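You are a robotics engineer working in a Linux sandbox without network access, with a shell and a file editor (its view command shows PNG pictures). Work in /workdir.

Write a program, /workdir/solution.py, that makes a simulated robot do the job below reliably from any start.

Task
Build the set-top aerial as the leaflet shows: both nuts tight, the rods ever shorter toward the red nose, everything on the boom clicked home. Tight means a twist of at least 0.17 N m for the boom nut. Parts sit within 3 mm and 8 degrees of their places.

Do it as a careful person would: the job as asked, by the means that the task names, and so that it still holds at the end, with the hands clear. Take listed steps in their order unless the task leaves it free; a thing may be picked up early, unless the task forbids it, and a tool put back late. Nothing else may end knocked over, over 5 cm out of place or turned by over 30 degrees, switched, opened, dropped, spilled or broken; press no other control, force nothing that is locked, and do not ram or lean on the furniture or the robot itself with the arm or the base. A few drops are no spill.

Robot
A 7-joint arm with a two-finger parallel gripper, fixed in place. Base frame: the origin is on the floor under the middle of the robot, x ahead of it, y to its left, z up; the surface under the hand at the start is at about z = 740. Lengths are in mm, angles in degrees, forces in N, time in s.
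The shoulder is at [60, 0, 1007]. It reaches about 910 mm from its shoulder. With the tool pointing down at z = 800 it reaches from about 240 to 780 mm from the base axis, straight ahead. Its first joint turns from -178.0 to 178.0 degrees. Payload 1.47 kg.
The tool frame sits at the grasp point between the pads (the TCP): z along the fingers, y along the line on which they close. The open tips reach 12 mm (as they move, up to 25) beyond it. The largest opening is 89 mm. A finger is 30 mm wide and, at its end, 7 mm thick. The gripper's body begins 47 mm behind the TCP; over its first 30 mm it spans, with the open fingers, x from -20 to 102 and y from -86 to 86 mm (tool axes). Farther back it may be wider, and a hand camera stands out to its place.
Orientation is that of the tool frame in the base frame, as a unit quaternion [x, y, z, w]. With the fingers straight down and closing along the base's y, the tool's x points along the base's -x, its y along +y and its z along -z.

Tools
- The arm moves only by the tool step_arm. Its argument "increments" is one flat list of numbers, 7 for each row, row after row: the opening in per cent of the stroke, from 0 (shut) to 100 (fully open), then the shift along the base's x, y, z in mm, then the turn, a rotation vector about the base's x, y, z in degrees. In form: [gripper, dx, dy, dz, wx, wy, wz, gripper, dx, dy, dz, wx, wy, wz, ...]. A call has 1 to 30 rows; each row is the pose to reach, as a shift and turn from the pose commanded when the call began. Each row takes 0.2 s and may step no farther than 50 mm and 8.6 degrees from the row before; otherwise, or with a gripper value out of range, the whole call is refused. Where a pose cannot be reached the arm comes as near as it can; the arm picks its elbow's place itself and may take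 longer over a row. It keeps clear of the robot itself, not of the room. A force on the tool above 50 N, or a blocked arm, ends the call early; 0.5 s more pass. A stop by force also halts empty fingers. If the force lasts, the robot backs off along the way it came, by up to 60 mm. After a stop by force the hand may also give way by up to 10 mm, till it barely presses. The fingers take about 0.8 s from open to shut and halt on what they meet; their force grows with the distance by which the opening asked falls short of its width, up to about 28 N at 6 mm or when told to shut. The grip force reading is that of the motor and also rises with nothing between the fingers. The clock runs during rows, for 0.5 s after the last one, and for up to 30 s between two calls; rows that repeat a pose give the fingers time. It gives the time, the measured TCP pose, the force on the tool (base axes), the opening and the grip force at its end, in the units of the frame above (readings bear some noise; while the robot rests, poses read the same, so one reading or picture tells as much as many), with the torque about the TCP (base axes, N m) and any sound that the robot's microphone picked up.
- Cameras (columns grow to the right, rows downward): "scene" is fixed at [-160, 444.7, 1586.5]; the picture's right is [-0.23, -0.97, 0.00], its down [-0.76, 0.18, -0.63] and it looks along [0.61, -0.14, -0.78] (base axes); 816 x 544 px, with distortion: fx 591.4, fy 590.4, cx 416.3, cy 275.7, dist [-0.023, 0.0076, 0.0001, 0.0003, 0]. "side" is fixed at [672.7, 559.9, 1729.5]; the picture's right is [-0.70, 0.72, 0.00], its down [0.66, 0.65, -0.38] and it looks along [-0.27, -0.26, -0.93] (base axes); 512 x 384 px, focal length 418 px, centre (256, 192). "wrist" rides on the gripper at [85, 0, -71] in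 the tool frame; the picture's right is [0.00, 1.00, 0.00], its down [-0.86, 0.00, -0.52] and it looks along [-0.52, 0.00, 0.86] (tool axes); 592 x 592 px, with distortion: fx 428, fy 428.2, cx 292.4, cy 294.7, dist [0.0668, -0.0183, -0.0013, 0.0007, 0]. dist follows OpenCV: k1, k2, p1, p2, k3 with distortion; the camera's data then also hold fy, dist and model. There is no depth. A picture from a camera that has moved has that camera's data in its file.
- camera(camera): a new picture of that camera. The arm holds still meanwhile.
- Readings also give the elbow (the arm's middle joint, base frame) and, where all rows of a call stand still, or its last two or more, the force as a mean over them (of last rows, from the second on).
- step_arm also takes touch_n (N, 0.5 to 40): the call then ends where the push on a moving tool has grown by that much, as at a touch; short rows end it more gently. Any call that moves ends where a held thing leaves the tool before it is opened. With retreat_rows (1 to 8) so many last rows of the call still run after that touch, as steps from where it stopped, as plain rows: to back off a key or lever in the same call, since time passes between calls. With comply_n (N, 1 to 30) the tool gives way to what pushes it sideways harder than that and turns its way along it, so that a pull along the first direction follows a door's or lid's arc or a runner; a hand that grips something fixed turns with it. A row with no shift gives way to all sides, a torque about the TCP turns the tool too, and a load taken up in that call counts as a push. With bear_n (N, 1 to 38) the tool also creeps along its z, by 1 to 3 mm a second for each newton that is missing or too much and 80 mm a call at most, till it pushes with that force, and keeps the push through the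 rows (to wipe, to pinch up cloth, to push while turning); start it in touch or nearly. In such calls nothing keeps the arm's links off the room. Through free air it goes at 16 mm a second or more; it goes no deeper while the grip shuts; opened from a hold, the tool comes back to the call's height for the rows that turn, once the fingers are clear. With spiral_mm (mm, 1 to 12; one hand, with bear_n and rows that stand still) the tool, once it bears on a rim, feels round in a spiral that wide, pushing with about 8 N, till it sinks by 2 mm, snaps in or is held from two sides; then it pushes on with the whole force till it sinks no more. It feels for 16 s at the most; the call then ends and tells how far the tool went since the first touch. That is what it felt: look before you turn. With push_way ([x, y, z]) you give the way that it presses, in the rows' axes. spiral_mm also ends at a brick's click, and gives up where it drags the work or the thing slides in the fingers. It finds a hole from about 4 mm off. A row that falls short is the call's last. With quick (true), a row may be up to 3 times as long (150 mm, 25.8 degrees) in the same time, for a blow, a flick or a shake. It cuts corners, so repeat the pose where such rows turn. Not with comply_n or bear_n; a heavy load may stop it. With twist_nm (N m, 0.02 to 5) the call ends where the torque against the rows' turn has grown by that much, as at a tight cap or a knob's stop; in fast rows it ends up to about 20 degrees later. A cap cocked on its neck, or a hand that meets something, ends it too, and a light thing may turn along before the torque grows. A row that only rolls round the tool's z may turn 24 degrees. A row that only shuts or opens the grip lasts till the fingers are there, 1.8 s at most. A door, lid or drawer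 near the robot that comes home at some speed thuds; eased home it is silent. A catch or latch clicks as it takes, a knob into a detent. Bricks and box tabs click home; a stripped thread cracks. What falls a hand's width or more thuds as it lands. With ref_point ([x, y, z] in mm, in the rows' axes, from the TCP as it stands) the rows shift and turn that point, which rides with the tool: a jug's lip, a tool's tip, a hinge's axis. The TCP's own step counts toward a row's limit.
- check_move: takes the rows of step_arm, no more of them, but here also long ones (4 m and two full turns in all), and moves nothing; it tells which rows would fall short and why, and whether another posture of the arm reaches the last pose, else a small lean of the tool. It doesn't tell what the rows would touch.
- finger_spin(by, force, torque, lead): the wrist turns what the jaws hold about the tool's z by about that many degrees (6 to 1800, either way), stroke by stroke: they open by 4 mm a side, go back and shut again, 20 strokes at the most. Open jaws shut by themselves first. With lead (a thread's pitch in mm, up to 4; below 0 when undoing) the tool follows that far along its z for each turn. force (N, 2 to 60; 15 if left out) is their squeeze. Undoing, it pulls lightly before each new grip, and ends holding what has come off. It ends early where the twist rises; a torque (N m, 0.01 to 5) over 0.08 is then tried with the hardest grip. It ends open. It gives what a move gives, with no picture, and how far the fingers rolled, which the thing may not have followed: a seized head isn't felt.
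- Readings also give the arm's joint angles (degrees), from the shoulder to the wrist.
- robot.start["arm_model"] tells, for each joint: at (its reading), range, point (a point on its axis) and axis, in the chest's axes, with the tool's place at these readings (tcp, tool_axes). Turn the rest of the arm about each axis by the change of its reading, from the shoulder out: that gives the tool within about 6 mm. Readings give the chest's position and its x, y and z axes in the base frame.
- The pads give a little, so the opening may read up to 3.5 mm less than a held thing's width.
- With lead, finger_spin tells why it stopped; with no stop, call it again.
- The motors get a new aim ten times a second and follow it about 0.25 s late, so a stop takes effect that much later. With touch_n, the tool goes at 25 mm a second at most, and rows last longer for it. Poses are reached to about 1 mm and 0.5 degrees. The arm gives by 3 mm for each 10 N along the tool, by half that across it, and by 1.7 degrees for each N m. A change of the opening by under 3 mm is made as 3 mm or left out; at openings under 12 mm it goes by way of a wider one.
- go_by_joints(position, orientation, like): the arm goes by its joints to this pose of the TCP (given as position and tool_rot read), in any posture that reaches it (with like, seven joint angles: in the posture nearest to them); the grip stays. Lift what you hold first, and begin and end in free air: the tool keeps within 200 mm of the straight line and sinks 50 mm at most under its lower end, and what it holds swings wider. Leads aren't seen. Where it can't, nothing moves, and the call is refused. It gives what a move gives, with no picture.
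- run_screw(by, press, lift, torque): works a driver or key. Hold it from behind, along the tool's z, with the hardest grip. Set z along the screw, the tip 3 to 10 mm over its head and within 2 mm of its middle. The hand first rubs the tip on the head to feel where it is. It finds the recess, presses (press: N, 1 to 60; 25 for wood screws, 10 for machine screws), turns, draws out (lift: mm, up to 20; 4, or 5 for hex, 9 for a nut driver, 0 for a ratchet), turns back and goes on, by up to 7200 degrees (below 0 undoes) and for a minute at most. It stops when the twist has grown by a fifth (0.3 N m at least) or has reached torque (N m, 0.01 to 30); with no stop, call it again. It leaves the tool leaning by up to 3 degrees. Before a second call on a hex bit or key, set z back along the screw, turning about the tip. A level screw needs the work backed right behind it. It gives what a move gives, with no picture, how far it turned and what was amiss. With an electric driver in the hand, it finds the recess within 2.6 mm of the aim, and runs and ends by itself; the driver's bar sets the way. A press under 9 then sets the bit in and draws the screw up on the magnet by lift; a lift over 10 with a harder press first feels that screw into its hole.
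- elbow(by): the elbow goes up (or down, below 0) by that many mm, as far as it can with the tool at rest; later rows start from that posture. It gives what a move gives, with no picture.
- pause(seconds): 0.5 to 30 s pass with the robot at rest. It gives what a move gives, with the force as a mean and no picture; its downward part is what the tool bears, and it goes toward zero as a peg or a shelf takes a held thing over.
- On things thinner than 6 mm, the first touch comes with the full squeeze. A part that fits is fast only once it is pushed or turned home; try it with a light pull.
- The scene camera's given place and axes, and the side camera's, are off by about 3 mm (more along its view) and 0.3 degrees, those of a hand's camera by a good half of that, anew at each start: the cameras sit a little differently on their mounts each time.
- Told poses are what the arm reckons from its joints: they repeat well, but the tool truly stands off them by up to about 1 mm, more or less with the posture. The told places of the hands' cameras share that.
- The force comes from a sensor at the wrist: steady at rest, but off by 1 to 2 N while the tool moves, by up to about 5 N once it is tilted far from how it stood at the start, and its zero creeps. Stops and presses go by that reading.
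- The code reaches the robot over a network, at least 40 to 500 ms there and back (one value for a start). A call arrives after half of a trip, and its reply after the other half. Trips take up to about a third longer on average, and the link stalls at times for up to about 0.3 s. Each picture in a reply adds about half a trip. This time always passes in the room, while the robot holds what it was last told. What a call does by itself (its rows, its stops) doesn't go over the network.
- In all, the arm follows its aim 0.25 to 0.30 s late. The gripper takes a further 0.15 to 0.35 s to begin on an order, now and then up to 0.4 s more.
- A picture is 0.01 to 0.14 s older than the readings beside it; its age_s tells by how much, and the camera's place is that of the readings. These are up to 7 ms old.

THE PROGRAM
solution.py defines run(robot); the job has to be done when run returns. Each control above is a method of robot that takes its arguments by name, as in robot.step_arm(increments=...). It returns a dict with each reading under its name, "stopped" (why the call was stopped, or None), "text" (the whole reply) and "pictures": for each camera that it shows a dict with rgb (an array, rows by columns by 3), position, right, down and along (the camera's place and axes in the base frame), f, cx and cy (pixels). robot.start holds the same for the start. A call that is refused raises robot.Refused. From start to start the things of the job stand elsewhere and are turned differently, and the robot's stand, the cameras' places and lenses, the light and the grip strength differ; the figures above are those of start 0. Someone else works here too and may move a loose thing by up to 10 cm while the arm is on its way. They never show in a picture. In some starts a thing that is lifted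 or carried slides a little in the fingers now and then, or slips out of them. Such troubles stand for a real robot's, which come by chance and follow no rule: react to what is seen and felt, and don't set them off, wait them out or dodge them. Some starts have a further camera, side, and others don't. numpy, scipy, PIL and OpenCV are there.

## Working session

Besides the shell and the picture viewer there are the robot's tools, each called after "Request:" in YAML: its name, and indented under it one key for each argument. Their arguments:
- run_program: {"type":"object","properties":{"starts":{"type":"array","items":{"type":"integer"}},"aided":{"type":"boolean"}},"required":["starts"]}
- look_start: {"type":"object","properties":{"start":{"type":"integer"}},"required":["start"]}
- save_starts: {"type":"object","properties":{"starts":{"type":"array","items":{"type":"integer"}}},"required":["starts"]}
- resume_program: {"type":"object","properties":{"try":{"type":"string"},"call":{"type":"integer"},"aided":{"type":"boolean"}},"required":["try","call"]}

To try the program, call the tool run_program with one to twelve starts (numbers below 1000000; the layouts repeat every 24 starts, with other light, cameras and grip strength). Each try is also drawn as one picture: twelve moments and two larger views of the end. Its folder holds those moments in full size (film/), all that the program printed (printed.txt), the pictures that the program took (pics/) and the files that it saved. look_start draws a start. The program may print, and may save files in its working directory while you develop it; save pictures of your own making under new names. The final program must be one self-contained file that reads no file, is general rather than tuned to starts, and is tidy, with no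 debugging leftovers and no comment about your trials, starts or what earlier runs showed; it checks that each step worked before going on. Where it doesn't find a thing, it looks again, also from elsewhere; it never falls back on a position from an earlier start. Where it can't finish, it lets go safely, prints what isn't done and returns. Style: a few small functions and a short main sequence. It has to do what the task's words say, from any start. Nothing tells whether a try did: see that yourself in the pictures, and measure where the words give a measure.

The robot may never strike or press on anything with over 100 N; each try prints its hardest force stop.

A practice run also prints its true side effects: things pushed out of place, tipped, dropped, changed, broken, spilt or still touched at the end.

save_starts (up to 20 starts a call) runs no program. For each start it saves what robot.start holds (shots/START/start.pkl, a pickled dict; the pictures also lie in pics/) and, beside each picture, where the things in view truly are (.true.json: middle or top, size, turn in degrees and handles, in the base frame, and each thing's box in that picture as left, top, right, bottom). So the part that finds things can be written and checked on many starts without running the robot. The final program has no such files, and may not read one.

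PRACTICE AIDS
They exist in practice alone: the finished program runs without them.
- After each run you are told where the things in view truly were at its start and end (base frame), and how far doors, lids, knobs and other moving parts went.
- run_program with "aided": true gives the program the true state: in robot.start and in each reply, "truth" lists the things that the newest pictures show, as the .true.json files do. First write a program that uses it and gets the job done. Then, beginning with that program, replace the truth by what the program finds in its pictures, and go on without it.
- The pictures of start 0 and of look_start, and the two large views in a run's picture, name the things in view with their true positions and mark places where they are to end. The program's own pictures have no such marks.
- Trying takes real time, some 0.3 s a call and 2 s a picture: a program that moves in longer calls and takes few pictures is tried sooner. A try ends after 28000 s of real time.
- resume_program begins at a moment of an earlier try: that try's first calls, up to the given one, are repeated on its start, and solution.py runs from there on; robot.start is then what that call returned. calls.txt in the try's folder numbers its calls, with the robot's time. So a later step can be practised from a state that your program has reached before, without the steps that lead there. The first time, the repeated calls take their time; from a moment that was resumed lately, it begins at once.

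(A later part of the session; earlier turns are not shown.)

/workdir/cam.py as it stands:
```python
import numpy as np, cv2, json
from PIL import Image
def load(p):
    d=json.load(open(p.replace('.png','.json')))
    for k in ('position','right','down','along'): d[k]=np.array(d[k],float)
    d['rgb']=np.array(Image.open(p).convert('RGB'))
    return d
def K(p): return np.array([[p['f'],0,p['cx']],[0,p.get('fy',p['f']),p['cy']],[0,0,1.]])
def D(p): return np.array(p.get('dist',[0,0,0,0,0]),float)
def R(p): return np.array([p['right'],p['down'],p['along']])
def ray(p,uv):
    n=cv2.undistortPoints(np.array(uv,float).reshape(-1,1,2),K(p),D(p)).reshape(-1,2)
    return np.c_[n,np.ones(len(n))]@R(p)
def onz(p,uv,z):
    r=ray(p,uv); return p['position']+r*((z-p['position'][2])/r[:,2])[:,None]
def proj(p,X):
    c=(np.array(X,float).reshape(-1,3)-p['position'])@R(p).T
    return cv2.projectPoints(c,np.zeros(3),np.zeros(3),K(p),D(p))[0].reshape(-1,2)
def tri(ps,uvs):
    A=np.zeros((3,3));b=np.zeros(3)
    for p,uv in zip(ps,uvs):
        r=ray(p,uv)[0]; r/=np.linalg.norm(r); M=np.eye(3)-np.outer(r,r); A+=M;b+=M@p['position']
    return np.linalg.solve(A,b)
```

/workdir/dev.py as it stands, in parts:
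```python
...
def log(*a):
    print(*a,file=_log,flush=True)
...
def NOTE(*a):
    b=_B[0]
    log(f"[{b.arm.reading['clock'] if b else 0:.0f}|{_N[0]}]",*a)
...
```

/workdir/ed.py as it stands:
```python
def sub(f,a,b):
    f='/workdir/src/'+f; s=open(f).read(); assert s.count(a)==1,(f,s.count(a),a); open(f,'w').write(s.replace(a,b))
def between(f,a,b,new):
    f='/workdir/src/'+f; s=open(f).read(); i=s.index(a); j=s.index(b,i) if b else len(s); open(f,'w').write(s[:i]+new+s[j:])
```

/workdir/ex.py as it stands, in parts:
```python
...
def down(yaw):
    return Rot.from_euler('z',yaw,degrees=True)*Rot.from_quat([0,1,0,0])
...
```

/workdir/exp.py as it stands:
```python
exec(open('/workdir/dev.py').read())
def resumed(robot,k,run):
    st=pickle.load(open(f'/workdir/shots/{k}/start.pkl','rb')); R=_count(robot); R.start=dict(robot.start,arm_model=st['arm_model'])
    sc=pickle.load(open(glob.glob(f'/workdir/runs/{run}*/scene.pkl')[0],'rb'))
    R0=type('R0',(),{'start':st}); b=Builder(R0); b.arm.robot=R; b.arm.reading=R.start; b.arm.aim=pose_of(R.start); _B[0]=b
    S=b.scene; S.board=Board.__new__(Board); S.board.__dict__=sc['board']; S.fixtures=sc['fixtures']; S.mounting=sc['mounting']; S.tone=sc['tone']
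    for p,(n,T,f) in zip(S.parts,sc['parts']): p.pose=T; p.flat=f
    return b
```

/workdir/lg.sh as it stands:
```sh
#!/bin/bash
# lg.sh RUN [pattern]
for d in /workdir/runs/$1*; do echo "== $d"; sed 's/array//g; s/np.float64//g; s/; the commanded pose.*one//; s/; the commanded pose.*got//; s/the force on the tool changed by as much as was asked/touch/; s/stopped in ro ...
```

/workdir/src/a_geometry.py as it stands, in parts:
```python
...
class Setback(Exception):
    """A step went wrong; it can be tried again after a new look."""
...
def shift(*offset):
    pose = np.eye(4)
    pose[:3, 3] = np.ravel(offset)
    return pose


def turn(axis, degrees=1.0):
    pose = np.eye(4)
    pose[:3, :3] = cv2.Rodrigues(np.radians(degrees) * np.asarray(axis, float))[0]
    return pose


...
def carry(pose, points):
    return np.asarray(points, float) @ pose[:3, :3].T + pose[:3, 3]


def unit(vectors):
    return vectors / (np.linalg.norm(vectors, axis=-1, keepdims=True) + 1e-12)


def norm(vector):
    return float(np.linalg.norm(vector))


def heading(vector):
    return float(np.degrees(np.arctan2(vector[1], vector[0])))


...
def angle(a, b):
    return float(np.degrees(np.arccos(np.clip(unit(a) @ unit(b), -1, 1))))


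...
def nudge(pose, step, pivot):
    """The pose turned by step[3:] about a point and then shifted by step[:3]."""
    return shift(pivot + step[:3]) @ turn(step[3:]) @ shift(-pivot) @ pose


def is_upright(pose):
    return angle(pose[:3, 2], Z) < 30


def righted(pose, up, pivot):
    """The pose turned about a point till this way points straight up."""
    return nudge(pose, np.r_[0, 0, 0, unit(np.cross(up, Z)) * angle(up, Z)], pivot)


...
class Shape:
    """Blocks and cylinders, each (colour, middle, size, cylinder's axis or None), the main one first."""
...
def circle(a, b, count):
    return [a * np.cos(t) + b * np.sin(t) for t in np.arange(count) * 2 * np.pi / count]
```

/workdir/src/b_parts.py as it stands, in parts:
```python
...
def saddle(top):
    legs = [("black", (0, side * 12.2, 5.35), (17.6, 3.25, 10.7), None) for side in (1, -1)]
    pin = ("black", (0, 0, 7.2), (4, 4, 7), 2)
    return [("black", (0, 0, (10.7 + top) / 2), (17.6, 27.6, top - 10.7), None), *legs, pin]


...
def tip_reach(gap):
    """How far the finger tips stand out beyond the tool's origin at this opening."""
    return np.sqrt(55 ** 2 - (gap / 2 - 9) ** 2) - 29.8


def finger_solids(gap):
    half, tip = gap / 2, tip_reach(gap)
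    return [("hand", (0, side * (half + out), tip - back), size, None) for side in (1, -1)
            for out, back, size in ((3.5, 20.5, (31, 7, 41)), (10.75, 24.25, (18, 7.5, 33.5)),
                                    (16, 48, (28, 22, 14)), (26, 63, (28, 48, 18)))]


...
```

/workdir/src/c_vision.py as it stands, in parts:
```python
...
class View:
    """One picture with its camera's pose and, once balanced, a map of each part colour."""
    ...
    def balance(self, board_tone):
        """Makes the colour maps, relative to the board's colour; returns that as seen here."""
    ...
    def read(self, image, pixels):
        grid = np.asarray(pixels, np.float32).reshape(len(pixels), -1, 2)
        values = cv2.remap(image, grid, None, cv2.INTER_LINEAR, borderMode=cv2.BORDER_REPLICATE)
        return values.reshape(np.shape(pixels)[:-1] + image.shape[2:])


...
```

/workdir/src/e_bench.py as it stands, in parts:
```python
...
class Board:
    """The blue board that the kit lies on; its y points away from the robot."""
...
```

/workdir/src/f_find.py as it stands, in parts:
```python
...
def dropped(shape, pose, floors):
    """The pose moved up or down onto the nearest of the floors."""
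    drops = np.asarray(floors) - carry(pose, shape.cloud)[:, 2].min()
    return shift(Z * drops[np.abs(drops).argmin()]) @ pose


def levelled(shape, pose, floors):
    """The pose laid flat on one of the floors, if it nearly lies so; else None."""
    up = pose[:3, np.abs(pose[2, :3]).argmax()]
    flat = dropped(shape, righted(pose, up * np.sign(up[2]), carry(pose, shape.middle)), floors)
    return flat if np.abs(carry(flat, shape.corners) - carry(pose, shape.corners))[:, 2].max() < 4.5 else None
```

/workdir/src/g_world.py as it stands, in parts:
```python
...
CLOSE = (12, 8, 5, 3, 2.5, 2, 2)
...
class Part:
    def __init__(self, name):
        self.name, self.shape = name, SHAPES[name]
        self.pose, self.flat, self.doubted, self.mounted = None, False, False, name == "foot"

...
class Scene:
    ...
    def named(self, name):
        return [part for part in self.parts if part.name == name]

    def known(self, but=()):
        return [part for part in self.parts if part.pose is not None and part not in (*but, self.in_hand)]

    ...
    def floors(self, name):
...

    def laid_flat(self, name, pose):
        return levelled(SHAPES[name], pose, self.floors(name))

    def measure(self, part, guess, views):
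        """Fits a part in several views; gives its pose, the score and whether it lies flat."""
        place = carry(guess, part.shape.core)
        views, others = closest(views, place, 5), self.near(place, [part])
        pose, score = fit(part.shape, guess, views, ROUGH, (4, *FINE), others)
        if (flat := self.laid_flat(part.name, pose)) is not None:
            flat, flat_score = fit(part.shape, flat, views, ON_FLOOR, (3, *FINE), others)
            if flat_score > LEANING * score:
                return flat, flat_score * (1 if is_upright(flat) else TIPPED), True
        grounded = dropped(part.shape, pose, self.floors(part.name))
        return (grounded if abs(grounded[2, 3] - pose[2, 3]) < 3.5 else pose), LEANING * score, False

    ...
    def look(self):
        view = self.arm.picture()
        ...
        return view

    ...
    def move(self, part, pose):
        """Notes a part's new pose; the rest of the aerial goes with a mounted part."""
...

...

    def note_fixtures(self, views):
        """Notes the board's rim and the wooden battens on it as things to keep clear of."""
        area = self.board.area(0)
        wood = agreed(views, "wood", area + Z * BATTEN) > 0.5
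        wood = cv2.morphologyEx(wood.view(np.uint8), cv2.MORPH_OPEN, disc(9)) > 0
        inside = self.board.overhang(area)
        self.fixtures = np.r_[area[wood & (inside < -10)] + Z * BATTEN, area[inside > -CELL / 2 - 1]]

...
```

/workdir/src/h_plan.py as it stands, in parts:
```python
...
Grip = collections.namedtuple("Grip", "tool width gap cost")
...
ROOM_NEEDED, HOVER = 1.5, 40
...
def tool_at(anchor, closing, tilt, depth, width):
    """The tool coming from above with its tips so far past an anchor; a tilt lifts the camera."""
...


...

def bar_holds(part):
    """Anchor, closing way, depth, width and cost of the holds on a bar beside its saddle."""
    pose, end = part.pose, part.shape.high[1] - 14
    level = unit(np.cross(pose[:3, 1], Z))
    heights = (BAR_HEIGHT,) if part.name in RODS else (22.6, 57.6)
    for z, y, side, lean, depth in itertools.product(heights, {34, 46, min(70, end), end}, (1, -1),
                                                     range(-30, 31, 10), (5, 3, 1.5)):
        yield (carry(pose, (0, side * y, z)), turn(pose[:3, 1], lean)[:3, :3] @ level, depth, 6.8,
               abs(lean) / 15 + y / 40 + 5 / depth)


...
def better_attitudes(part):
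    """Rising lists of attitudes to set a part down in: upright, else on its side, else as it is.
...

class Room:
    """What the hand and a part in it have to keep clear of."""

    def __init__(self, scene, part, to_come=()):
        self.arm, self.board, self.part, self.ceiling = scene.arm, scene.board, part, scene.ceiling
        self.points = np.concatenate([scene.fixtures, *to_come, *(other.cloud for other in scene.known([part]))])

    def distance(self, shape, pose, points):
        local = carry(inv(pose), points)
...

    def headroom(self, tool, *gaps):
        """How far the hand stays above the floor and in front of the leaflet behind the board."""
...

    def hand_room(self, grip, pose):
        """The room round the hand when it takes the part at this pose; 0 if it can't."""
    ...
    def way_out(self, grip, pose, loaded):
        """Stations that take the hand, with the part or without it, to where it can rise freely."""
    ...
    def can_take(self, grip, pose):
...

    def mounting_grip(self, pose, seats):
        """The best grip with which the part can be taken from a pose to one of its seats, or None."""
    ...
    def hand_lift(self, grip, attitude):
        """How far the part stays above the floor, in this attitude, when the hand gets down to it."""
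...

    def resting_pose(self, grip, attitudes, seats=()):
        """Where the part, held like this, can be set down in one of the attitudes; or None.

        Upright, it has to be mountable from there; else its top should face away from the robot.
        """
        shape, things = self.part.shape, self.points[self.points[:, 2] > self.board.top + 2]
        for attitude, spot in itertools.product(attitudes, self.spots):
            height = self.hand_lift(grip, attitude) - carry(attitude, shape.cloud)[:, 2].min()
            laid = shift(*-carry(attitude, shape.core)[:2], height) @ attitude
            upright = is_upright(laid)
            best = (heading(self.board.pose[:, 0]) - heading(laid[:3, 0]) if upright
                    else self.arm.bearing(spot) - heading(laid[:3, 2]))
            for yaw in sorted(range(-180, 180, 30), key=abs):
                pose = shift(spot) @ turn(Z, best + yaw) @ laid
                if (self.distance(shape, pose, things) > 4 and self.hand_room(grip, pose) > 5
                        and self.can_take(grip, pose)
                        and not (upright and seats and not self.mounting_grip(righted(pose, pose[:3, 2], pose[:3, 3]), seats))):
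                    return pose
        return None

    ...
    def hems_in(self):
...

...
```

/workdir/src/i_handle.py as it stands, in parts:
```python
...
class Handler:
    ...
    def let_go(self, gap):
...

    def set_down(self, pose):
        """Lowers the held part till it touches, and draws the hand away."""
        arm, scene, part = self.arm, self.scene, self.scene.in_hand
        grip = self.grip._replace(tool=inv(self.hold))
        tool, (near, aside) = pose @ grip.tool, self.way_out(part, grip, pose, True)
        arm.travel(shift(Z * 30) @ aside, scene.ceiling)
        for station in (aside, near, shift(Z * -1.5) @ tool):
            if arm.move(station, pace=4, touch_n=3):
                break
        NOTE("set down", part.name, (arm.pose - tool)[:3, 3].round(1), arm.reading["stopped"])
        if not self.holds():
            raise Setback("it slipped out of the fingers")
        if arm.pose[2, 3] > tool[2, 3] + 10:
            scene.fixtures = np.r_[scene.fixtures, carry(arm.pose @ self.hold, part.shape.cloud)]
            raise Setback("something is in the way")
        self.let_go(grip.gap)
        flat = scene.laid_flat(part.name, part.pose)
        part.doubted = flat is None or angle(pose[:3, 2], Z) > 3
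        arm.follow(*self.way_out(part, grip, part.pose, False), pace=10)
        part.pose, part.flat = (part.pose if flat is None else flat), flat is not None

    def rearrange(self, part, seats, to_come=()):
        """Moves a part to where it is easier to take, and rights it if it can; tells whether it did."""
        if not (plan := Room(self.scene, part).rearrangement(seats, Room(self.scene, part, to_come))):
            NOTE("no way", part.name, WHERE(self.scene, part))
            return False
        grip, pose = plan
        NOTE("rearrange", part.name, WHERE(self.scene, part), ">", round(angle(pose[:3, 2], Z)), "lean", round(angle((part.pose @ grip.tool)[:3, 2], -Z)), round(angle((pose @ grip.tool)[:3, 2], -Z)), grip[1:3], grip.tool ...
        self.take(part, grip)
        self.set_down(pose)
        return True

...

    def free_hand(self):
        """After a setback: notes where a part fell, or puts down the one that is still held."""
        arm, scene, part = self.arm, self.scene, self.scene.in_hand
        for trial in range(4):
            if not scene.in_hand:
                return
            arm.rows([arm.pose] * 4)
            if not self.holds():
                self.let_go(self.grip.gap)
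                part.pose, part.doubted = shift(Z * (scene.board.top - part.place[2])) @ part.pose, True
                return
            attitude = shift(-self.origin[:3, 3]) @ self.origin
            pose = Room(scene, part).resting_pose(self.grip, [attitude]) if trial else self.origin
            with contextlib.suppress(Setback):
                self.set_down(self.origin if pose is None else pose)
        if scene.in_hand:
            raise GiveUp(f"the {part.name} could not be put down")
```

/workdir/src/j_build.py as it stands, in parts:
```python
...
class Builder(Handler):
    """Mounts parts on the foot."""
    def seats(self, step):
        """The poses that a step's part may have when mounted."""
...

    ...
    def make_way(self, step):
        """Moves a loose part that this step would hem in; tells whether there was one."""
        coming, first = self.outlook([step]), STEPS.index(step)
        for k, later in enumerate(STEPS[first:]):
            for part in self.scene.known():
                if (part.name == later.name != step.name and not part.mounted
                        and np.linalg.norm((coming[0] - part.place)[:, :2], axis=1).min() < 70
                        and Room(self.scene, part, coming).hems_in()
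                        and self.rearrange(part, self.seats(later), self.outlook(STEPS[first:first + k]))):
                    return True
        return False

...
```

View /workdir/v/p.png

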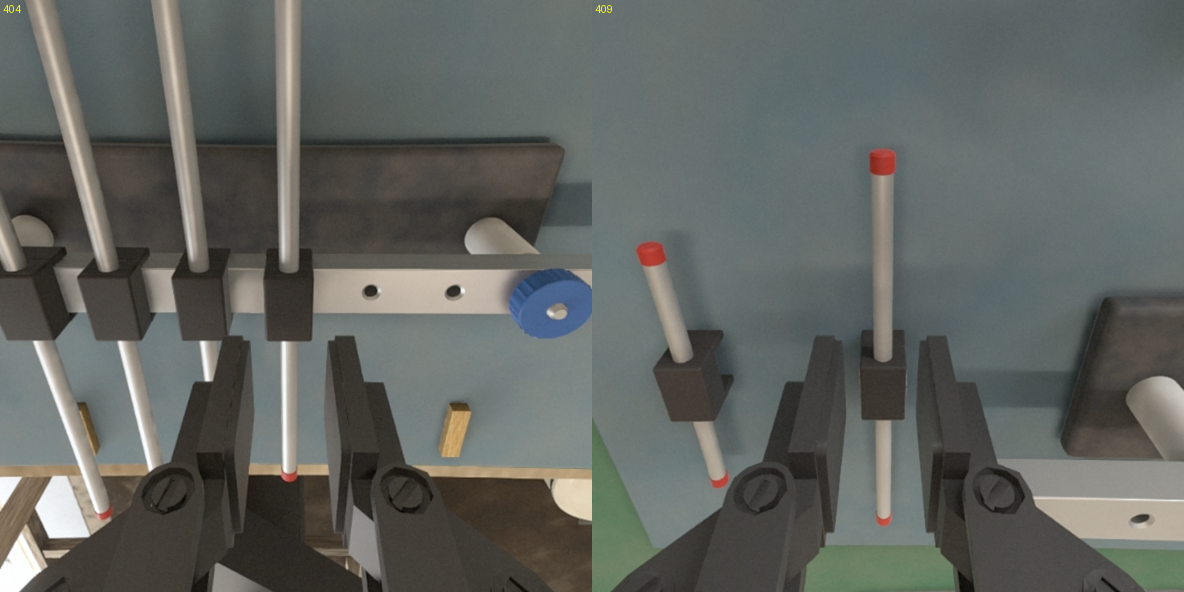

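```bash
cd /workdir && cat > solution.py <<'E'
exec(open('/workdir/exp.py').read())
def run(robot):
    r=robot.start
    log(r['position'],r['tool_rot'],r['joint angles'],r['force'],r['wrist_torque'],r['finger_gap'])
    for c in ('wrist','scene'): robot.camera(camera=c)
E
```

```text
(no output)
```

Request:
resume_program:
  try: "016_start59"
  call: 417
  aided: true

```text
start 59: the program ran to its end; ended at 995 s after 2 calls; force stops 0; side effects: ae rod4 is still touched; picture: runs/017_start59/film.png
truly, at the start (base frame, mm): aerial boom middle [332.0, 258.0, 763.0], turned -45.0 degrees; boom pillar middle [271.0, 378.0, 768.0], turned -154.0 degrees; boom pillar middle [276.0, 257.0, 768.0], turned -143.0 degrees; boom nut middle [477.0, 176.0, 754.0], turned -67.0 degrees; boom nut middle [628.0, 315.0, 754.0], turned 62.0 degrees; aerial rod middle [612.0, 173.0, 760.0], turned -45.0 degrees; aerial rod middle [271.0, 514.0, 760.0], turned -45.0 degrees; aerial rod middle [665.0, 120.0, 760.0], turned -45.0 degrees; aerial rod middle [217.0, 568.0, 760.0], turned -45.0 degrees; aerial rod middle [585.0, 200.0, 760.0], turned -45.0 degrees; aerial rod middle [132.0, 538.0, 757.0], turned -49.0 degrees; aerial rod middle [244.0, 541.0, 760.0], turned -45.0 degrees; aerial rod middle [638.0, 147.0, 760.0], turned -45.0 degrees; twin-rod reflector middle [470.0, 463.0, 779.0], turned 45.0 degrees; terminal box middle [325.0, 501.0, 760.0], turned -165.0 degrees; terminal box lid middle [361.0, 296.0, 755.0], turned 168.0 degrees
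truly, at the end (base frame, mm): aerial boom middle [436.0, 362.0, 809.0], turned -45.0 degrees; boom pillar middle [356.0, 442.0, 782.0], turned -173.0 degrees; boom pillar middle [513.0, 285.0, 782.0], turned 117.0 degrees; boom nut middle [512.0, 285.0, 822.0], turned -5.0 degrees; boom nut middle [356.0, 442.0, 822.0], turned 106.0 degrees; aerial rod middle [377.0, 421.0, 818.0], turned 135.0 degrees; aerial rod middle [400.0, 398.0, 818.0], turned -45.0 degrees; aerial rod middle [422.0, 375.0, 818.0], turned 135.0 degrees; aerial rod middle [445.0, 353.0, 818.0], turned 135.0 degrees; aerial rod middle [489.0, 131.0, 835.0], turned 144.0 degrees; aerial rod middle [132.0, 538.0, 757.0], turned -48.0 degrees; aerial rod middle [244.0, 541.0, 760.0], turned -45.0 degrees; aerial rod middle [638.0, 146.0, 760.0], turned -45.0 degrees; twin-rod reflector middle [311.0, 487.0, 837.0], turned -45.0 degrees; terminal box middle [334.0, 465.0, 822.0], turned 135.0 degrees; terminal box lid middle [334.0, 465.0, 839.0], turned -45.0 degrees
```

```bash
cd /workdir && cat runs/017_start59/log.txt; ls runs/017_start59/pics; python3 -c "
from PIL import Image
import glob
fs=sorted(glob.glob('runs/017_start59/pics/*.png')); print(fs)
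a=Image.open([f for f in fs if 'wrist' in f][-1]); b=Image.open([f for f in fs if 'scene' in f][-1])
W=Image.new('RGB',(a.width+b.width,a.height)); W.paste(a,(0,0)); W.paste(b,(a.width,0)); W.save('v/p.png')"
```

```text
[509.4, 148.4, 919.2] [0.925, 0.38, 0.0, -0.001] [28.3, 3.7, -10.3, 120.8, 0.9, 55.5, -27.0] [0.9, 0.1, -0.2] [-0.02, 0.14, -0.03] 6.4
462_wrist.json
462_wrist.png
463_scene.json
463_scene.png
['runs/017_start59/pics/462_wrist.png', 'runs/017_start59/pics/463_scene.png']
```

View /workdir/v/p.png

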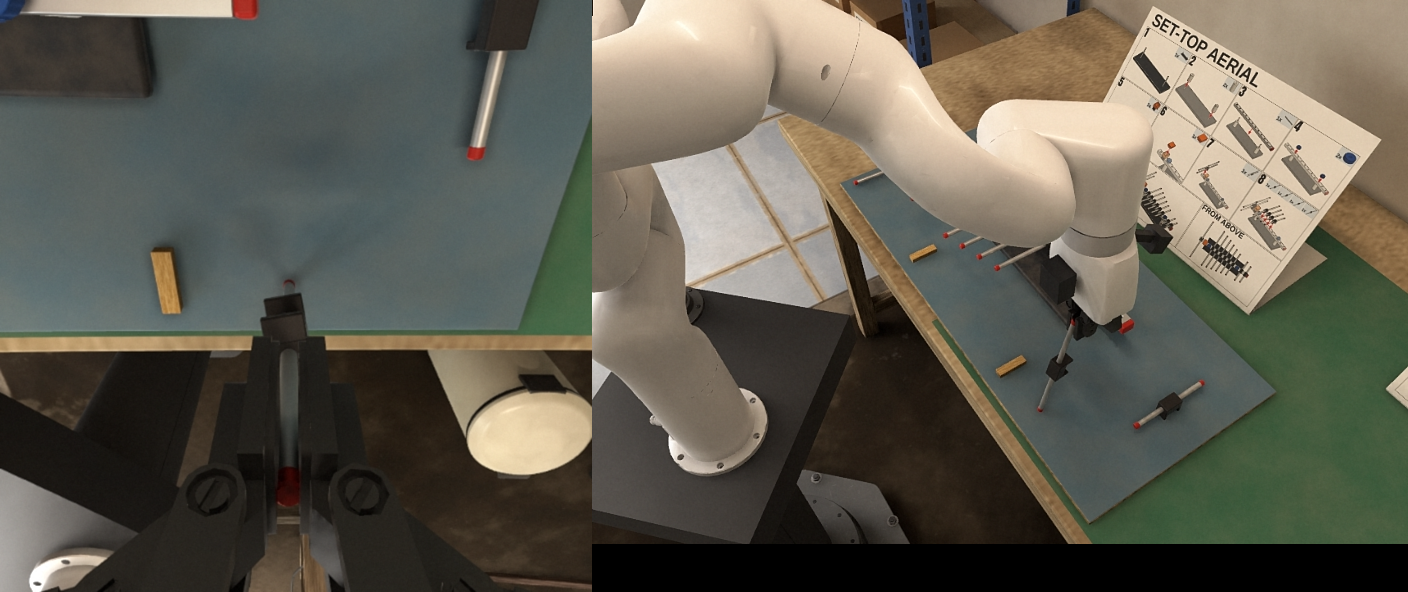

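```bash
cd /workdir && for r in 014 016_start51; do ./lg.sh $r | grep -E -A7 "rearrange rod" | cut -c1-170; done; ./lg.sh 016 " slid" 230
```

```text
[958|347] rearrange rod 240 u-223 v17 z18 tilt0 > 0 lean 20 20 (6.8, 19.8) [7. 34. 36.] [-1. -103. 748.]
[971|353] sight rod 240 0.76 [1.04 0.25 0.01] [0. -0. 0.]
[977|356] gripped rod 240 6.7 6.8 [0.1 0. 0.2]
[995|364] set down rod 240 [-0. 0.1 -0.1] row 2: touch
[1004|370] sight rod 240 0.81 [0.39 -1.3 -0. ] [0. -0. 0.42]
[1010|373] gripped rod 240 18.0 18 [-0.5 -0.1 -0.2]
[1019|379] hold rod 240 firm (0.68, ([-0.41, -0.03, 0. ]), ([0. , 0.1, 0. ])) (0.69, ([-0.36, -0.06, -0.01]), ([0. , 0.3, 0. ]))
[1019|379] sight boom 0.54 [0.18 -0.15 0. ] [-0. 0. -0.03]
--
[1264|537] rearrange rod 180 u204 v3 z9 tilt90 > 15 lean 20 55 (6.8, 13.8) [22. 34. 26.] [207. -105. 750.]
[1278|543] sight rod 180 0.81 [0.48 0.72 0. ] [0. -0. 0.04]
[1284|546] gripped rod 180 6.7 6.8 [-0.2 0.2 0.1]
[1302|555] set down rod 180 [0.1 0.4 0.1] row 2: touch
[1327|565] detect rod 180 0.77 True u209 v-105 z18 tilt0
[1331|568] sight rod 180 0.77 [-0.24 0.15 0. ] [-0. 0. 0.14]
[1337|571] gripped rod 180 18.0 18 [-0.2 0. 0.3]
[1347|578] hold rod 180 firm (0.68, ([-0.54, -0.01, -0.3 ]), ([0. , -0.2, 0. ])) (0.71, ([-0.53, -0.03, -0.52]), ([0. , -0.2, 0. ]))
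[988|345] rearrange rod 240 u-223 v18 z18 tilt0 > 0 lean 20 20 (6.8, 19.8) [7. 34. 36.] [-4. -105. 748.]
[1001|351] sight rod 240 0.67 [1.02 0.25 0.01] [0. -0. -0.11]
[1007|354] gripped rod 240 6.8 6.8 [-0.1 -0.2 -0. ]
[1025|362] set down rod 240 [-0.4 0.4 0.2] row 2: touch
[1034|368] sight rod 240 0.79 [0.98 -0.19 0. ] [0. 0. 0.07]
[1040|371] gripped rod 240 18.0 18 [0.1 -0.1 -0.2]
[1048|377] hold rod 240 firm (0.65, ([-0.87, -0.01, -0.08]), ([0. , -0.1, -0. ])) (0.67, ([-0.74, 0.05, -0.23]), ([0. , -0.2, -0.1]))
[1048|377] sight boom 0.59 [0.06 -0.44 0. ] [0. 0. -0.01]
--
[1069|391] rearrange rod 220 u375 v13 z0 tilt175 > 98 lean 0 84 (6.8, 19.8) [-2. 45. -4.] [5. -113. 860.]
[1080|396] sight rod 220 0.72 [-0.14 0.51 0.6 ] [0.4 -0.29 0.38]
[1086|399] gripped rod 220 6.8 6.8 [-0.3 -0.1 -0.1]
[1100|406] set down rod 220 [0.2 0.2 -0.9] row 2: touch
[1129|417] detect rod 220 0.39 False u62 v-28 z48 tilt154
[1129|417] rearrange rod 220 u62 v-28 z48 tilt154 > 92 lean 10 64 ((17.6), (30.6)) [-0. 7. 3.] [11. -120. 858.]
[1138|421] sight rod 220 0.41 [1.13 0.69 0.05] [0.56 -0.71 0.08]
[1144|424] gripped rod 220 18.0 17.6 [-0.1 -0.2 -0. ]
[1157|431] set down rod 220 [0.2 0.2 4.2] row 2: touch
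 <434 step_arm> thud, thud [341.8, 283.6, 1075.1] [-0.8, -2.8, -0.8] [0.19, -0.18, 0.39] 31.2 
[1181|441] detect rod 220 0 False NONE
[1225|458] detect rod 220 0 False NONE
[1264|475] detect rod 220 0 False NONE
== /workdir/runs/016_start51
== /workdir/runs/016_start56
== /workdir/runs/016_start58
== /workdir/runs/016_start59
[251|119] hold boom slid (0.35, ([0.21, 0.05, 0.02]), ([-0., -0., 0.])) (0.9, ([-0.04, -0.19, 2.79]), ([-0. , -0.2, 0.2]))
```

```bash
cd /workdir && cat > tb.py <<'E'
exec(open('off.py').read())
def builder(run,k,upto):
    st=pickle.load(open(f'shots/{k%24}/start.pkl','rb')); sc=pickle.load(open(glob.glob(f'runs/{run}*/scene.pkl')[0],'rb'))
    b=Builder(type('R0',(),{'start':st})); S=b.scene
    S.board=Board.__new__(Board); S.board.__dict__=sc['board']; S.fixtures=sc['fixtures']; S.mounting=sc['mounting']; S.tone=sc['tone']
    for p,(n,T,f) in zip(S.parts,sc['parts']): p.pose=T; p.flat=f
    for s in STEPS[:upto]:
        p=next(p for p in S.named(s.name) if not p.mounted); p.pose=b.seats(s)[0]; p.mounted=True
    return b
E
cat > t6.py <<'E'
exec(open('tb.py').read())
b=builder('016_start56',56,5); S=b.scene; p=S.named('box')[0]
print(p.pose.round(2))
for yaw in range(0,360,30):
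    T=S.board.pose@shift(-54,-106,760)@turn(Z,yaw)@turn(Y,90)@shift(-p.shape.core); p.pose=T
    room=Room(S,p); t=time.time()
    out=[]
    for attitudes,fall in list(better_attitudes(p))[:2]:
        su=[g for g in room.grips if any(room.hand_lift(g,a)<=fall for a in attitudes)]
        tk=[g for g in su if room.can_take(g,p.pose)]
        rp=[room.resting_pose(g,attitudes,b.seats(STEPS[5])) is not None for g in tk[:3]]
        out.append((len(su),len(tk),rp,[(round(angle((T@g.tool)[:3,2],-Z)),round(g.width)) for g in su[:4]]))
    print(yaw,round(heading(T[:3,2])-b.arm.bearing(p.place)),out,round(time.time()-t))
E
OPENBLAS_NUM_THREADS=1 python3 t6.py
```

```text
[[ 0.0000e+00  9.7000e-01 -2.3000e-01  2.3825e+02]
 [-0.0000e+00 -2.3000e-01 -9.7000e-01  5.3510e+02]
 [-1.0000e+00  0.0000e+00 -0.0000e+00  7.5962e+02]
 [ 0.0000e+00  0.0000e+00  0.0000e+00  1.0000e+00]]
0 -114 [(6, 6, [True, True, True], [(30, 34), (30, 34), (30, 34), (30, 34)]), (15, 15, [True, True, True], [(15, 34), (15, 34), (15, 34), (15, 34)])] 1
30 -84 [(6, 6, [True, True, True], [(30, 34), (30, 34), (30, 34), (30, 34)]), (15, 15, [True, True, True], [(15, 34), (15, 34), (15, 34), (15, 34)])] 1
60 -54 [(6, 0, [], [(30, 34), (30, 34), (30, 34), (30, 34)]), (15, 9, [True, True, True], [(15, 34), (15, 34), (15, 34), (15, 34)])] 1
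90 -24 [(6, 0, [], [(30, 34), (30, 34), (30, 34), (30, 34)]), (15, 6, [True, True, True], [(15, 34), (15, 34), (15, 34), (15, 34)])] 1
120 6 [(6, 0, [], [(30, 34), (30, 34), (30, 34), (30, 34)]), (15, 0, [], [(15, 34), (15, 34), (15, 34), (15, 34)])] 0
150 36 [(6, 6, [True, True, True], [(30, 34), (30, 34), (30, 34), (30, 34)]), (15, 15, [True, True, True], [(15, 34), (15, 34), (15, 34), (15, 34)])] 1
180 66 [(6, 6, [True, True, True], [(30, 34), (30, 34), (30, 34), (30, 34)]), (15, 15, [True, True, True], [(15, 34), (15, 34), (15, 34), (15, 34)])] 1
210 96 [(6, 6, [True, True, True], [(30, 34), (30, 34), (30, 34), (30, 34)]), (15, 15, [True, True, True], [(15, 34), (15, 34), (15, 34), (15, 34)])] 1
240 -234 [(6, 6, [True, True, True], [(30, 34), (30, 34), (30, 34), (30, 34)]), (15, 15, [True, True, True], [(15, 34), (15, 34), (15, 34), (15, 34)])] 1
270 -204 [(6, 6, [True, True, True], [(30, 34), (30, 34), (30, 34), (30, 34)]), (15, 15, [True, True, True], [(15, 34), (15, 34), (15, 34), (15, 34)])] 1
300 -174 [(6, 0, [], [(30, 34), (30, 34), (30, 34), (30, 34)]), (15, 0, [], [(15, 34), (15, 34), (15, 34), (15, 34)])] 0
330 -144 [(6, 6, [True, True, True], [(30, 34), (30, 34), (30, 34), (30, 34)]), (15, 15, [True, True, True], [(15, 34), (15, 34), (15, 34), (15, 34)])] 1
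```

```bash
cd /workdir && cat > e1.py <<'E'
from ed import *
between('f_find.py','def levelled(',None,'''def settled(shape, pose, floors):
    """The pose tipped onto its nearest face, on the nearest of the floors."""
    up = pose[:3, np.abs(pose[2, :3]).argmax()]
    return dropped(shape, righted(pose, up * np.sign(up[2]), carry(pose, shape.middle)), floors)


''')
between('g_world.py','    def laid_flat(','    def measure(','''    def laid_flat(self, name, pose):
        """The pose laid flat on a floor, if it nearly lies so; else None."""
        flat, corners = settled(SHAPES[name], pose, self.floors(name)), SHAPES[name].corners
        return flat if np.abs(carry(flat, corners) - carry(pose, corners))[:, 2].max() < 4.5 else None

''')
sub('g_world.py','''    def note_fixtures(''','''    def measure_swing(self, hold, pads):
        """By how many degrees the held part has swung round a point between the pads."""
        view = self.look()
        scores = {degrees: fit(self.in_hand.shape, view.tool @ nudge(hold, np.r_[0, 0, 0, Y * degrees], pads), [view],
                               (5, 1, 5, 0.3, 4, 0.3), CLOSE, axes=view.tool)[1] for degrees in range(-80, 81, 8)}
        best = max(scores, key=scores.get)
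        NOTE("swing", best, round(scores[best], 2), round(scores[0], 2))
        return best if scores[best] > scores[0] + 0.2 else 0

    def note_fixtures(''')
between('h_plan.py','def bar_holds(','class Room:','''def bar_holds(part, pose):
    """Anchor, closing way, depth, width and cost of the holds on a bar beside its saddle."""
    level, end = unit(np.cross(pose[:3, 1], Z)), part.shape.high[1] - 14
    heights = (BAR_HEIGHT,) if part.name in RODS else (22.6, 57.6)
    for z, y, side, lean, depth in itertools.product(heights, {34, 46, min(70, end), end}, (1, -1),
                                                     range(-30, 31, 10), (5, 3, 1.5)):
        yield (carry(pose, (0, side * y, z)), turn(pose[:3, 1], lean)[:3, :3] @ level, depth, 6.8,
               4 + abs(lean) / 15 + y / 30 + 5 / depth)


def face_holds(part, pose):
    """The same for the holds across a part's body."""
    shape = part.shape
    body = shape.corners[np.abs(shape.corners[:, 1]) < 18]
    low, high = body.min(0), body.max(0)
    for way in [Z, *(circle(X, Y, 24)[:12] if shape.round[0].any() else (X, Y))]:
        width, slant = (high - low)[np.abs(way).argmax()], abs(pose[2, :3] @ way)
        anchor = carry(pose, shape.core + way * (way @ ((low + high) / 2 - shape.core)))
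        if slant < 0.55 and width < 65 and not (part.has_bar and way[1]):
            yield from ((anchor, pose[:3, :3] @ way, depth, width, slant * 6 + 10 / (depth + 3)) for depth in (9, 6, 3, 0))


def moving_grips(part, pose):
    """All sorts of grips on a part that lies like this, the plainest first."""
    holds = [*face_holds(part, pose), *(bar_holds(part, pose) if part.has_bar else ())]
    tools = [(inv(pose) @ tool_at(anchor, closing * flip, tilt, depth, width), width, cost + abs(tilt) / 12)
             for anchor, closing, depth, width, cost in holds for flip in (1, -1) for tilt in (0, 15, -15, 30, -30, 45)]
    grips = [Grip(tool, width, width + spare, cost - spare / 5) for tool, width, cost in tools for spare in (13, 7, 4.5)]
    return sorted(grips, key=lambda grip: grip.cost)


def better_attitudes(part, pose):
    """Lists of attitudes that are nearer to upright, the best first, each with the fall that it may have.

    A part left a little short of an attitude tips into it by itself.
    """
    attitude = shift(-pose[:3, 3]) @ pose
    ups = [attitude[:3, 2] * way for way in ((1, -1) if part.name in EITHER_WAY_UP else (1,))]
    tilt = min(angle(up, Z) for up in ups)
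    for short in (0, 8, 15)[:0 if tilt > 135 else 1 if tilt < 30 else 3 if part.name in RODS else 2]:
        yield [turn(unit(np.cross(up, Z)), angle(up, Z) - short) @ attitude for up in ups if angle(up, Z) < 135], 0
    if tilt > 105:
        axes = [attitude[:3, k] * way for k in ((1,) if part.has_bar else (0, 1)) for way in (1, -1)]
        for short, fall in ((0, 0), (12, 3), (24, 7)):
            yield [turn(axis, tilt - 90 - short) @ attitude for axis in axes
                   if angle((turn(axis, tilt - 90) @ attitude)[:3, 2], Z) < 100], fall


''')
between('h_plan.py','    def resting_pose(',None,'''    def onward_test(self, attitude, seats):
        """Gives a test of whether the part, left in this attitude, can be mounted or turned further from a pose."""
        floor = [self.board.top]
        if is_upright(attitude) or not seats:
            return lambda pose: not seats or self.mounting_grip(settled(self.part.shape, pose, floor), seats)
        lying = settled(self.part.shape, shift(self.board.pose[:3, 3]) @ attitude, floor)
        grips = [grip for grip in moving_grips(self.part, lying) if not self.hand_lift(grip, lying)
                 and grip.gap > grip.width + 5]
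        grips = next(filter(None, (list(itertools.islice(self.suited(grips, *option), 12))
                                   for option in better_attitudes(self.part, lying))), [])
        return lambda pose: any(self.hand_room(grip, lying) > 5 and self.can_take(grip, lying)
                                for lying in [settled(self.part.shape, pose, floor)] for grip, _ in grips)

    def suited(self, grips, attitudes, fall):
        """The grips with which the part can be set down in some of the attitudes, each with those."""
        pairs = ((grip, [attitude for attitude in attitudes if self.hand_lift(grip, attitude) <= fall]) for grip in grips)
        return (pair for pair in pairs if pair[1])

    def resting_pose(self, grip, attitude, seats=()):
        """Where the part, held like this, can be set down in an attitude and be taken on from; or None."""
        shape, things = self.part.shape, self.points[self.points[:, 2] > self.board.top + 2]
        height = self.hand_lift(grip, attitude) - carry(attitude, shape.cloud)[:, 2].min()
        laid = shift(*-carry(attitude, shape.core)[:2], height) @ attitude
        leads_on = self.onward_test(attitude, seats)
        for spot, yaw in itertools.product(self.spots, sorted(range(-180, 180, 30), key=abs)):
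            pose = shift(spot) @ turn(Z, heading(self.board.pose[:, 1]) - heading(laid[:3, 1]) + yaw) @ laid
            if (self.distance(shape, pose, things) > 4 and self.hand_room(grip, pose) > 5
                    and self.can_take(grip, pose) and leads_on(pose)):
                return pose
        return None

    @functools.cached_property
    def grips(self):
        return [grip for grip in moving_grips(self.part, self.part.pose)
                if self.headroom(self.part.pose @ grip.tool, grip.gap, grip.width) > ROOM_NEEDED]

    def ease(self, seats):
        """2 if the part can be mounted from where it lies, 1 if it can at least be taken, else 0."""
        pose = self.part.pose
        return 2 if self.mounting_grip(pose, seats) else int(any(
            self.hand_room(grip, pose) > 2 * ROOM_NEEDED and self.can_take(grip, pose) for grip in self.grips))

    def rearrangement(self, seats, later):
        """A grip, and a pose to set the part down in, that bring it closer to being mountable; or None."""
        pose = self.part.pose
        unturned = [([shift(-pose[:3, 3]) @ pose], 2)] * (not is_upright(pose))
        for attitudes, fall in [*better_attitudes(self.part, pose), *unturned]:
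            takeable = (pair for pair in self.suited(self.grips, attitudes, fall) if self.can_take(pair[0], pose))
            for grip, choice in itertools.islice(takeable, 6):
                for attitude in choice:
                    if (rest := later.resting_pose(grip, attitude, seats)) is not None:
                        return grip, rest
        return None


''')
sub('g_world.py','''        self.name, self.shape = name, SHAPES[name]
''','''        self.name, self.shape, self.has_bar = name, SHAPES[name], name in (*RODS, "reflector")
''')
sub('j_build.py','''                        and Room(self.scene, part, coming).hems_in()
''','''                        and Room(self.scene, part, coming).ease(seats) < max(Room(self.scene, part).ease(seats), 1)
''')
sub('j_build.py','''            for part in self.scene.known():
                if (part.name == later.name''','''            seats = self.seats(later)
            for part in self.scene.known():
                if (part.name == later.name''')
sub('j_build.py','self.rearrange(part, self.seats(later), self','self.rearrange(part, seats, self')
between('i_handle.py','    def set_down(','    def rearrange(','''    def carry_over(self, tool):
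        """Brings the held part over a place; high enough, within reach, for a bar that swings down."""
        arm, ceiling = self.arm, self.scene.ceiling
        swing = np.linalg.norm(arm.load, axis=1).max() * (self.grip.width < 10)
        height = next((height for height in (ceiling + swing, ceiling + swing / 2)
                       if arm.overhead(arm.aim, height) and arm.overhead(tool, height)), ceiling)
        arm.travel((arm.overhead(tool, height) or [tool])[0], height)

    def swing_back(self, tool):
        """If the held part has swung in the fingers, stands its low end on the board and lowers the rest."""
        arm, cloud, pads = self.arm, self.scene.in_hand.shape.cloud, Z * (tip_reach(self.grip.width) - 5)
        if swing := self.scene.measure_swing(self.hold, pads):
            clouds = [carry(tool @ nudge(self.hold, np.r_[0, 0, 0, Y * degrees], pads), cloud)
                      for degrees in np.linspace(swing, 0, 12)]
            low = clouds[0][:, 2].argmin()
            arc = [shift(*(clouds[-1] - points)[low, :2], clouds[-1][:, 2].min() - points[:, 2].min()) @ tool
                   for points in clouds]
            arm.move(shift(Z * 20) @ arc[0], *arc[:-1], pace=5, touch_n=12)
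            arm.move(shift(Z * 15) @ arm.pose)

    def set_down(self, pose):
        """Lowers the held part till it touches, and draws the hand away."""
        arm, scene, part = self.arm, self.scene, self.scene.in_hand
        grip = self.grip._replace(tool=inv(self.hold))
        tool, (near, aside) = pose @ grip.tool, self.way_out(part, grip, pose, True)
        self.carry_over(shift(Z * 30) @ aside)
        if self.holds():
            self.swing_back(tool)
        for station in (shift(Z * 10) @ aside, aside, near, shift(Z * -1.5) @ tool):
            if not self.holds() or arm.move(station, pace=5, touch_n=4):
                break
        NOTE("set down", part.name, (arm.pose - tool)[:3, 3].round(1), arm.reading["stopped"])
        if not self.holds():
            raise Setback("it slipped out of the fingers")
        if arm.pose[2, 3] > tool[2, 3] + 10:
            scene.fixtures = np.r_[scene.fixtures, carry(arm.pose @ self.hold, part.shape.cloud)]
            raise Setback("something is in the way")
        self.let_go(grip.gap)
        flat = scene.laid_flat(part.name, part.pose)
        part.doubted = flat is None or angle(pose[:3, 2], Z) > 3
        arm.follow(*self.way_out(part, grip, part.pose, False), pace=10)
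        part.pose, part.flat = (part.pose if flat is None else flat), flat is not None

''')
between('i_handle.py','    def free_hand(',None,'''    def free_hand(self):
        """After a setback: puts down the part that is still held, or notes where it fell."""
        arm, scene, part = self.arm, self.scene, self.scene.in_hand
        for trial in range(4):
            if scene.in_hand and not arm.rows([arm.pose] * 4) and self.holds():
                attitude = shift(-self.origin[:3, 3]) @ self.origin
                pose = Room(scene, part).resting_pose(self.grip, attitude) if trial else None
                with contextlib.suppress(Setback):
                    self.set_down(self.origin if pose is None else pose)
        if scene.in_hand:
            if self.holds():
                arm.move(shift(Z * (TABLE - arm.aim[2, 3])) @ arm.aim, pace=4, touch_n=4)
            self.let_go(self.grip.gap)
            part.pose, part.doubted = dropped(part.shape, part.pose, [scene.board.top]), True


''')
E
python3 e1.py
cat > t7.py <<'E'
exec(open('ov.py').read())
run=glob.glob('runs/017_start59')[0]; sc=pickle.load(open('runs/016_start59/scene.pkl','rb'))
v=View(load(run+'/pics/462_wrist.png'),Shape(finger_solids(6.4))); v.pose=v.told@sc['mounting']; v.balance(sc['tone'])
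sh=SHAPES['rod 180']; pads=Z*(tip_reach(6.8)-5)
for flip in (1,-1):
    hold=inv(tool_at((0,34,17.7),X*flip,0,5,6.8)); t=time.time()
    print({d:round(fit(sh,v.tool@nudge(hold,np.r_[0,0,0,Y*d],pads),[v],(5,1,5,.3,4,.3),CLOSE,axes=v.tool)[1],2) for d in range(-80,81,8)},time.time()-t)
E
OPENBLAS_NUM_THREADS=1 python3 t7.py
```

```text
{-80: 0.02, -72: 0.01, -64: 0.01, -56: 0.0, -48: 0.03, -40: 0.02, -32: 0.01, -24: 0.01, -16: 0.03, -8: 0.03, 0: 0.08, 8: 0.03, 16: 0.06, 24: 0.11, 32: 0.07, 40: 0.02, 48: 0.03, 56: 0.13, 64: 0.11, 72: 0.09, 80: 0.07} 0.2674682140350342
{-80: 0.02, -72: 0.03, -64: 0.03, -56: 0.04, -48: 0.06, -40: 0.04, -32: 0.05, -24: 0.04, -16: 0.01, -8: 0.04, 0: 0.06, 8: 0.13, 16: 0.06, 24: 0.03, 32: 0.06, 40: 0.05, 48: 0.0, 56: 0.11, 64: 0.11, 72: 0.05, 80: 0.06} 0.2574462890625
```

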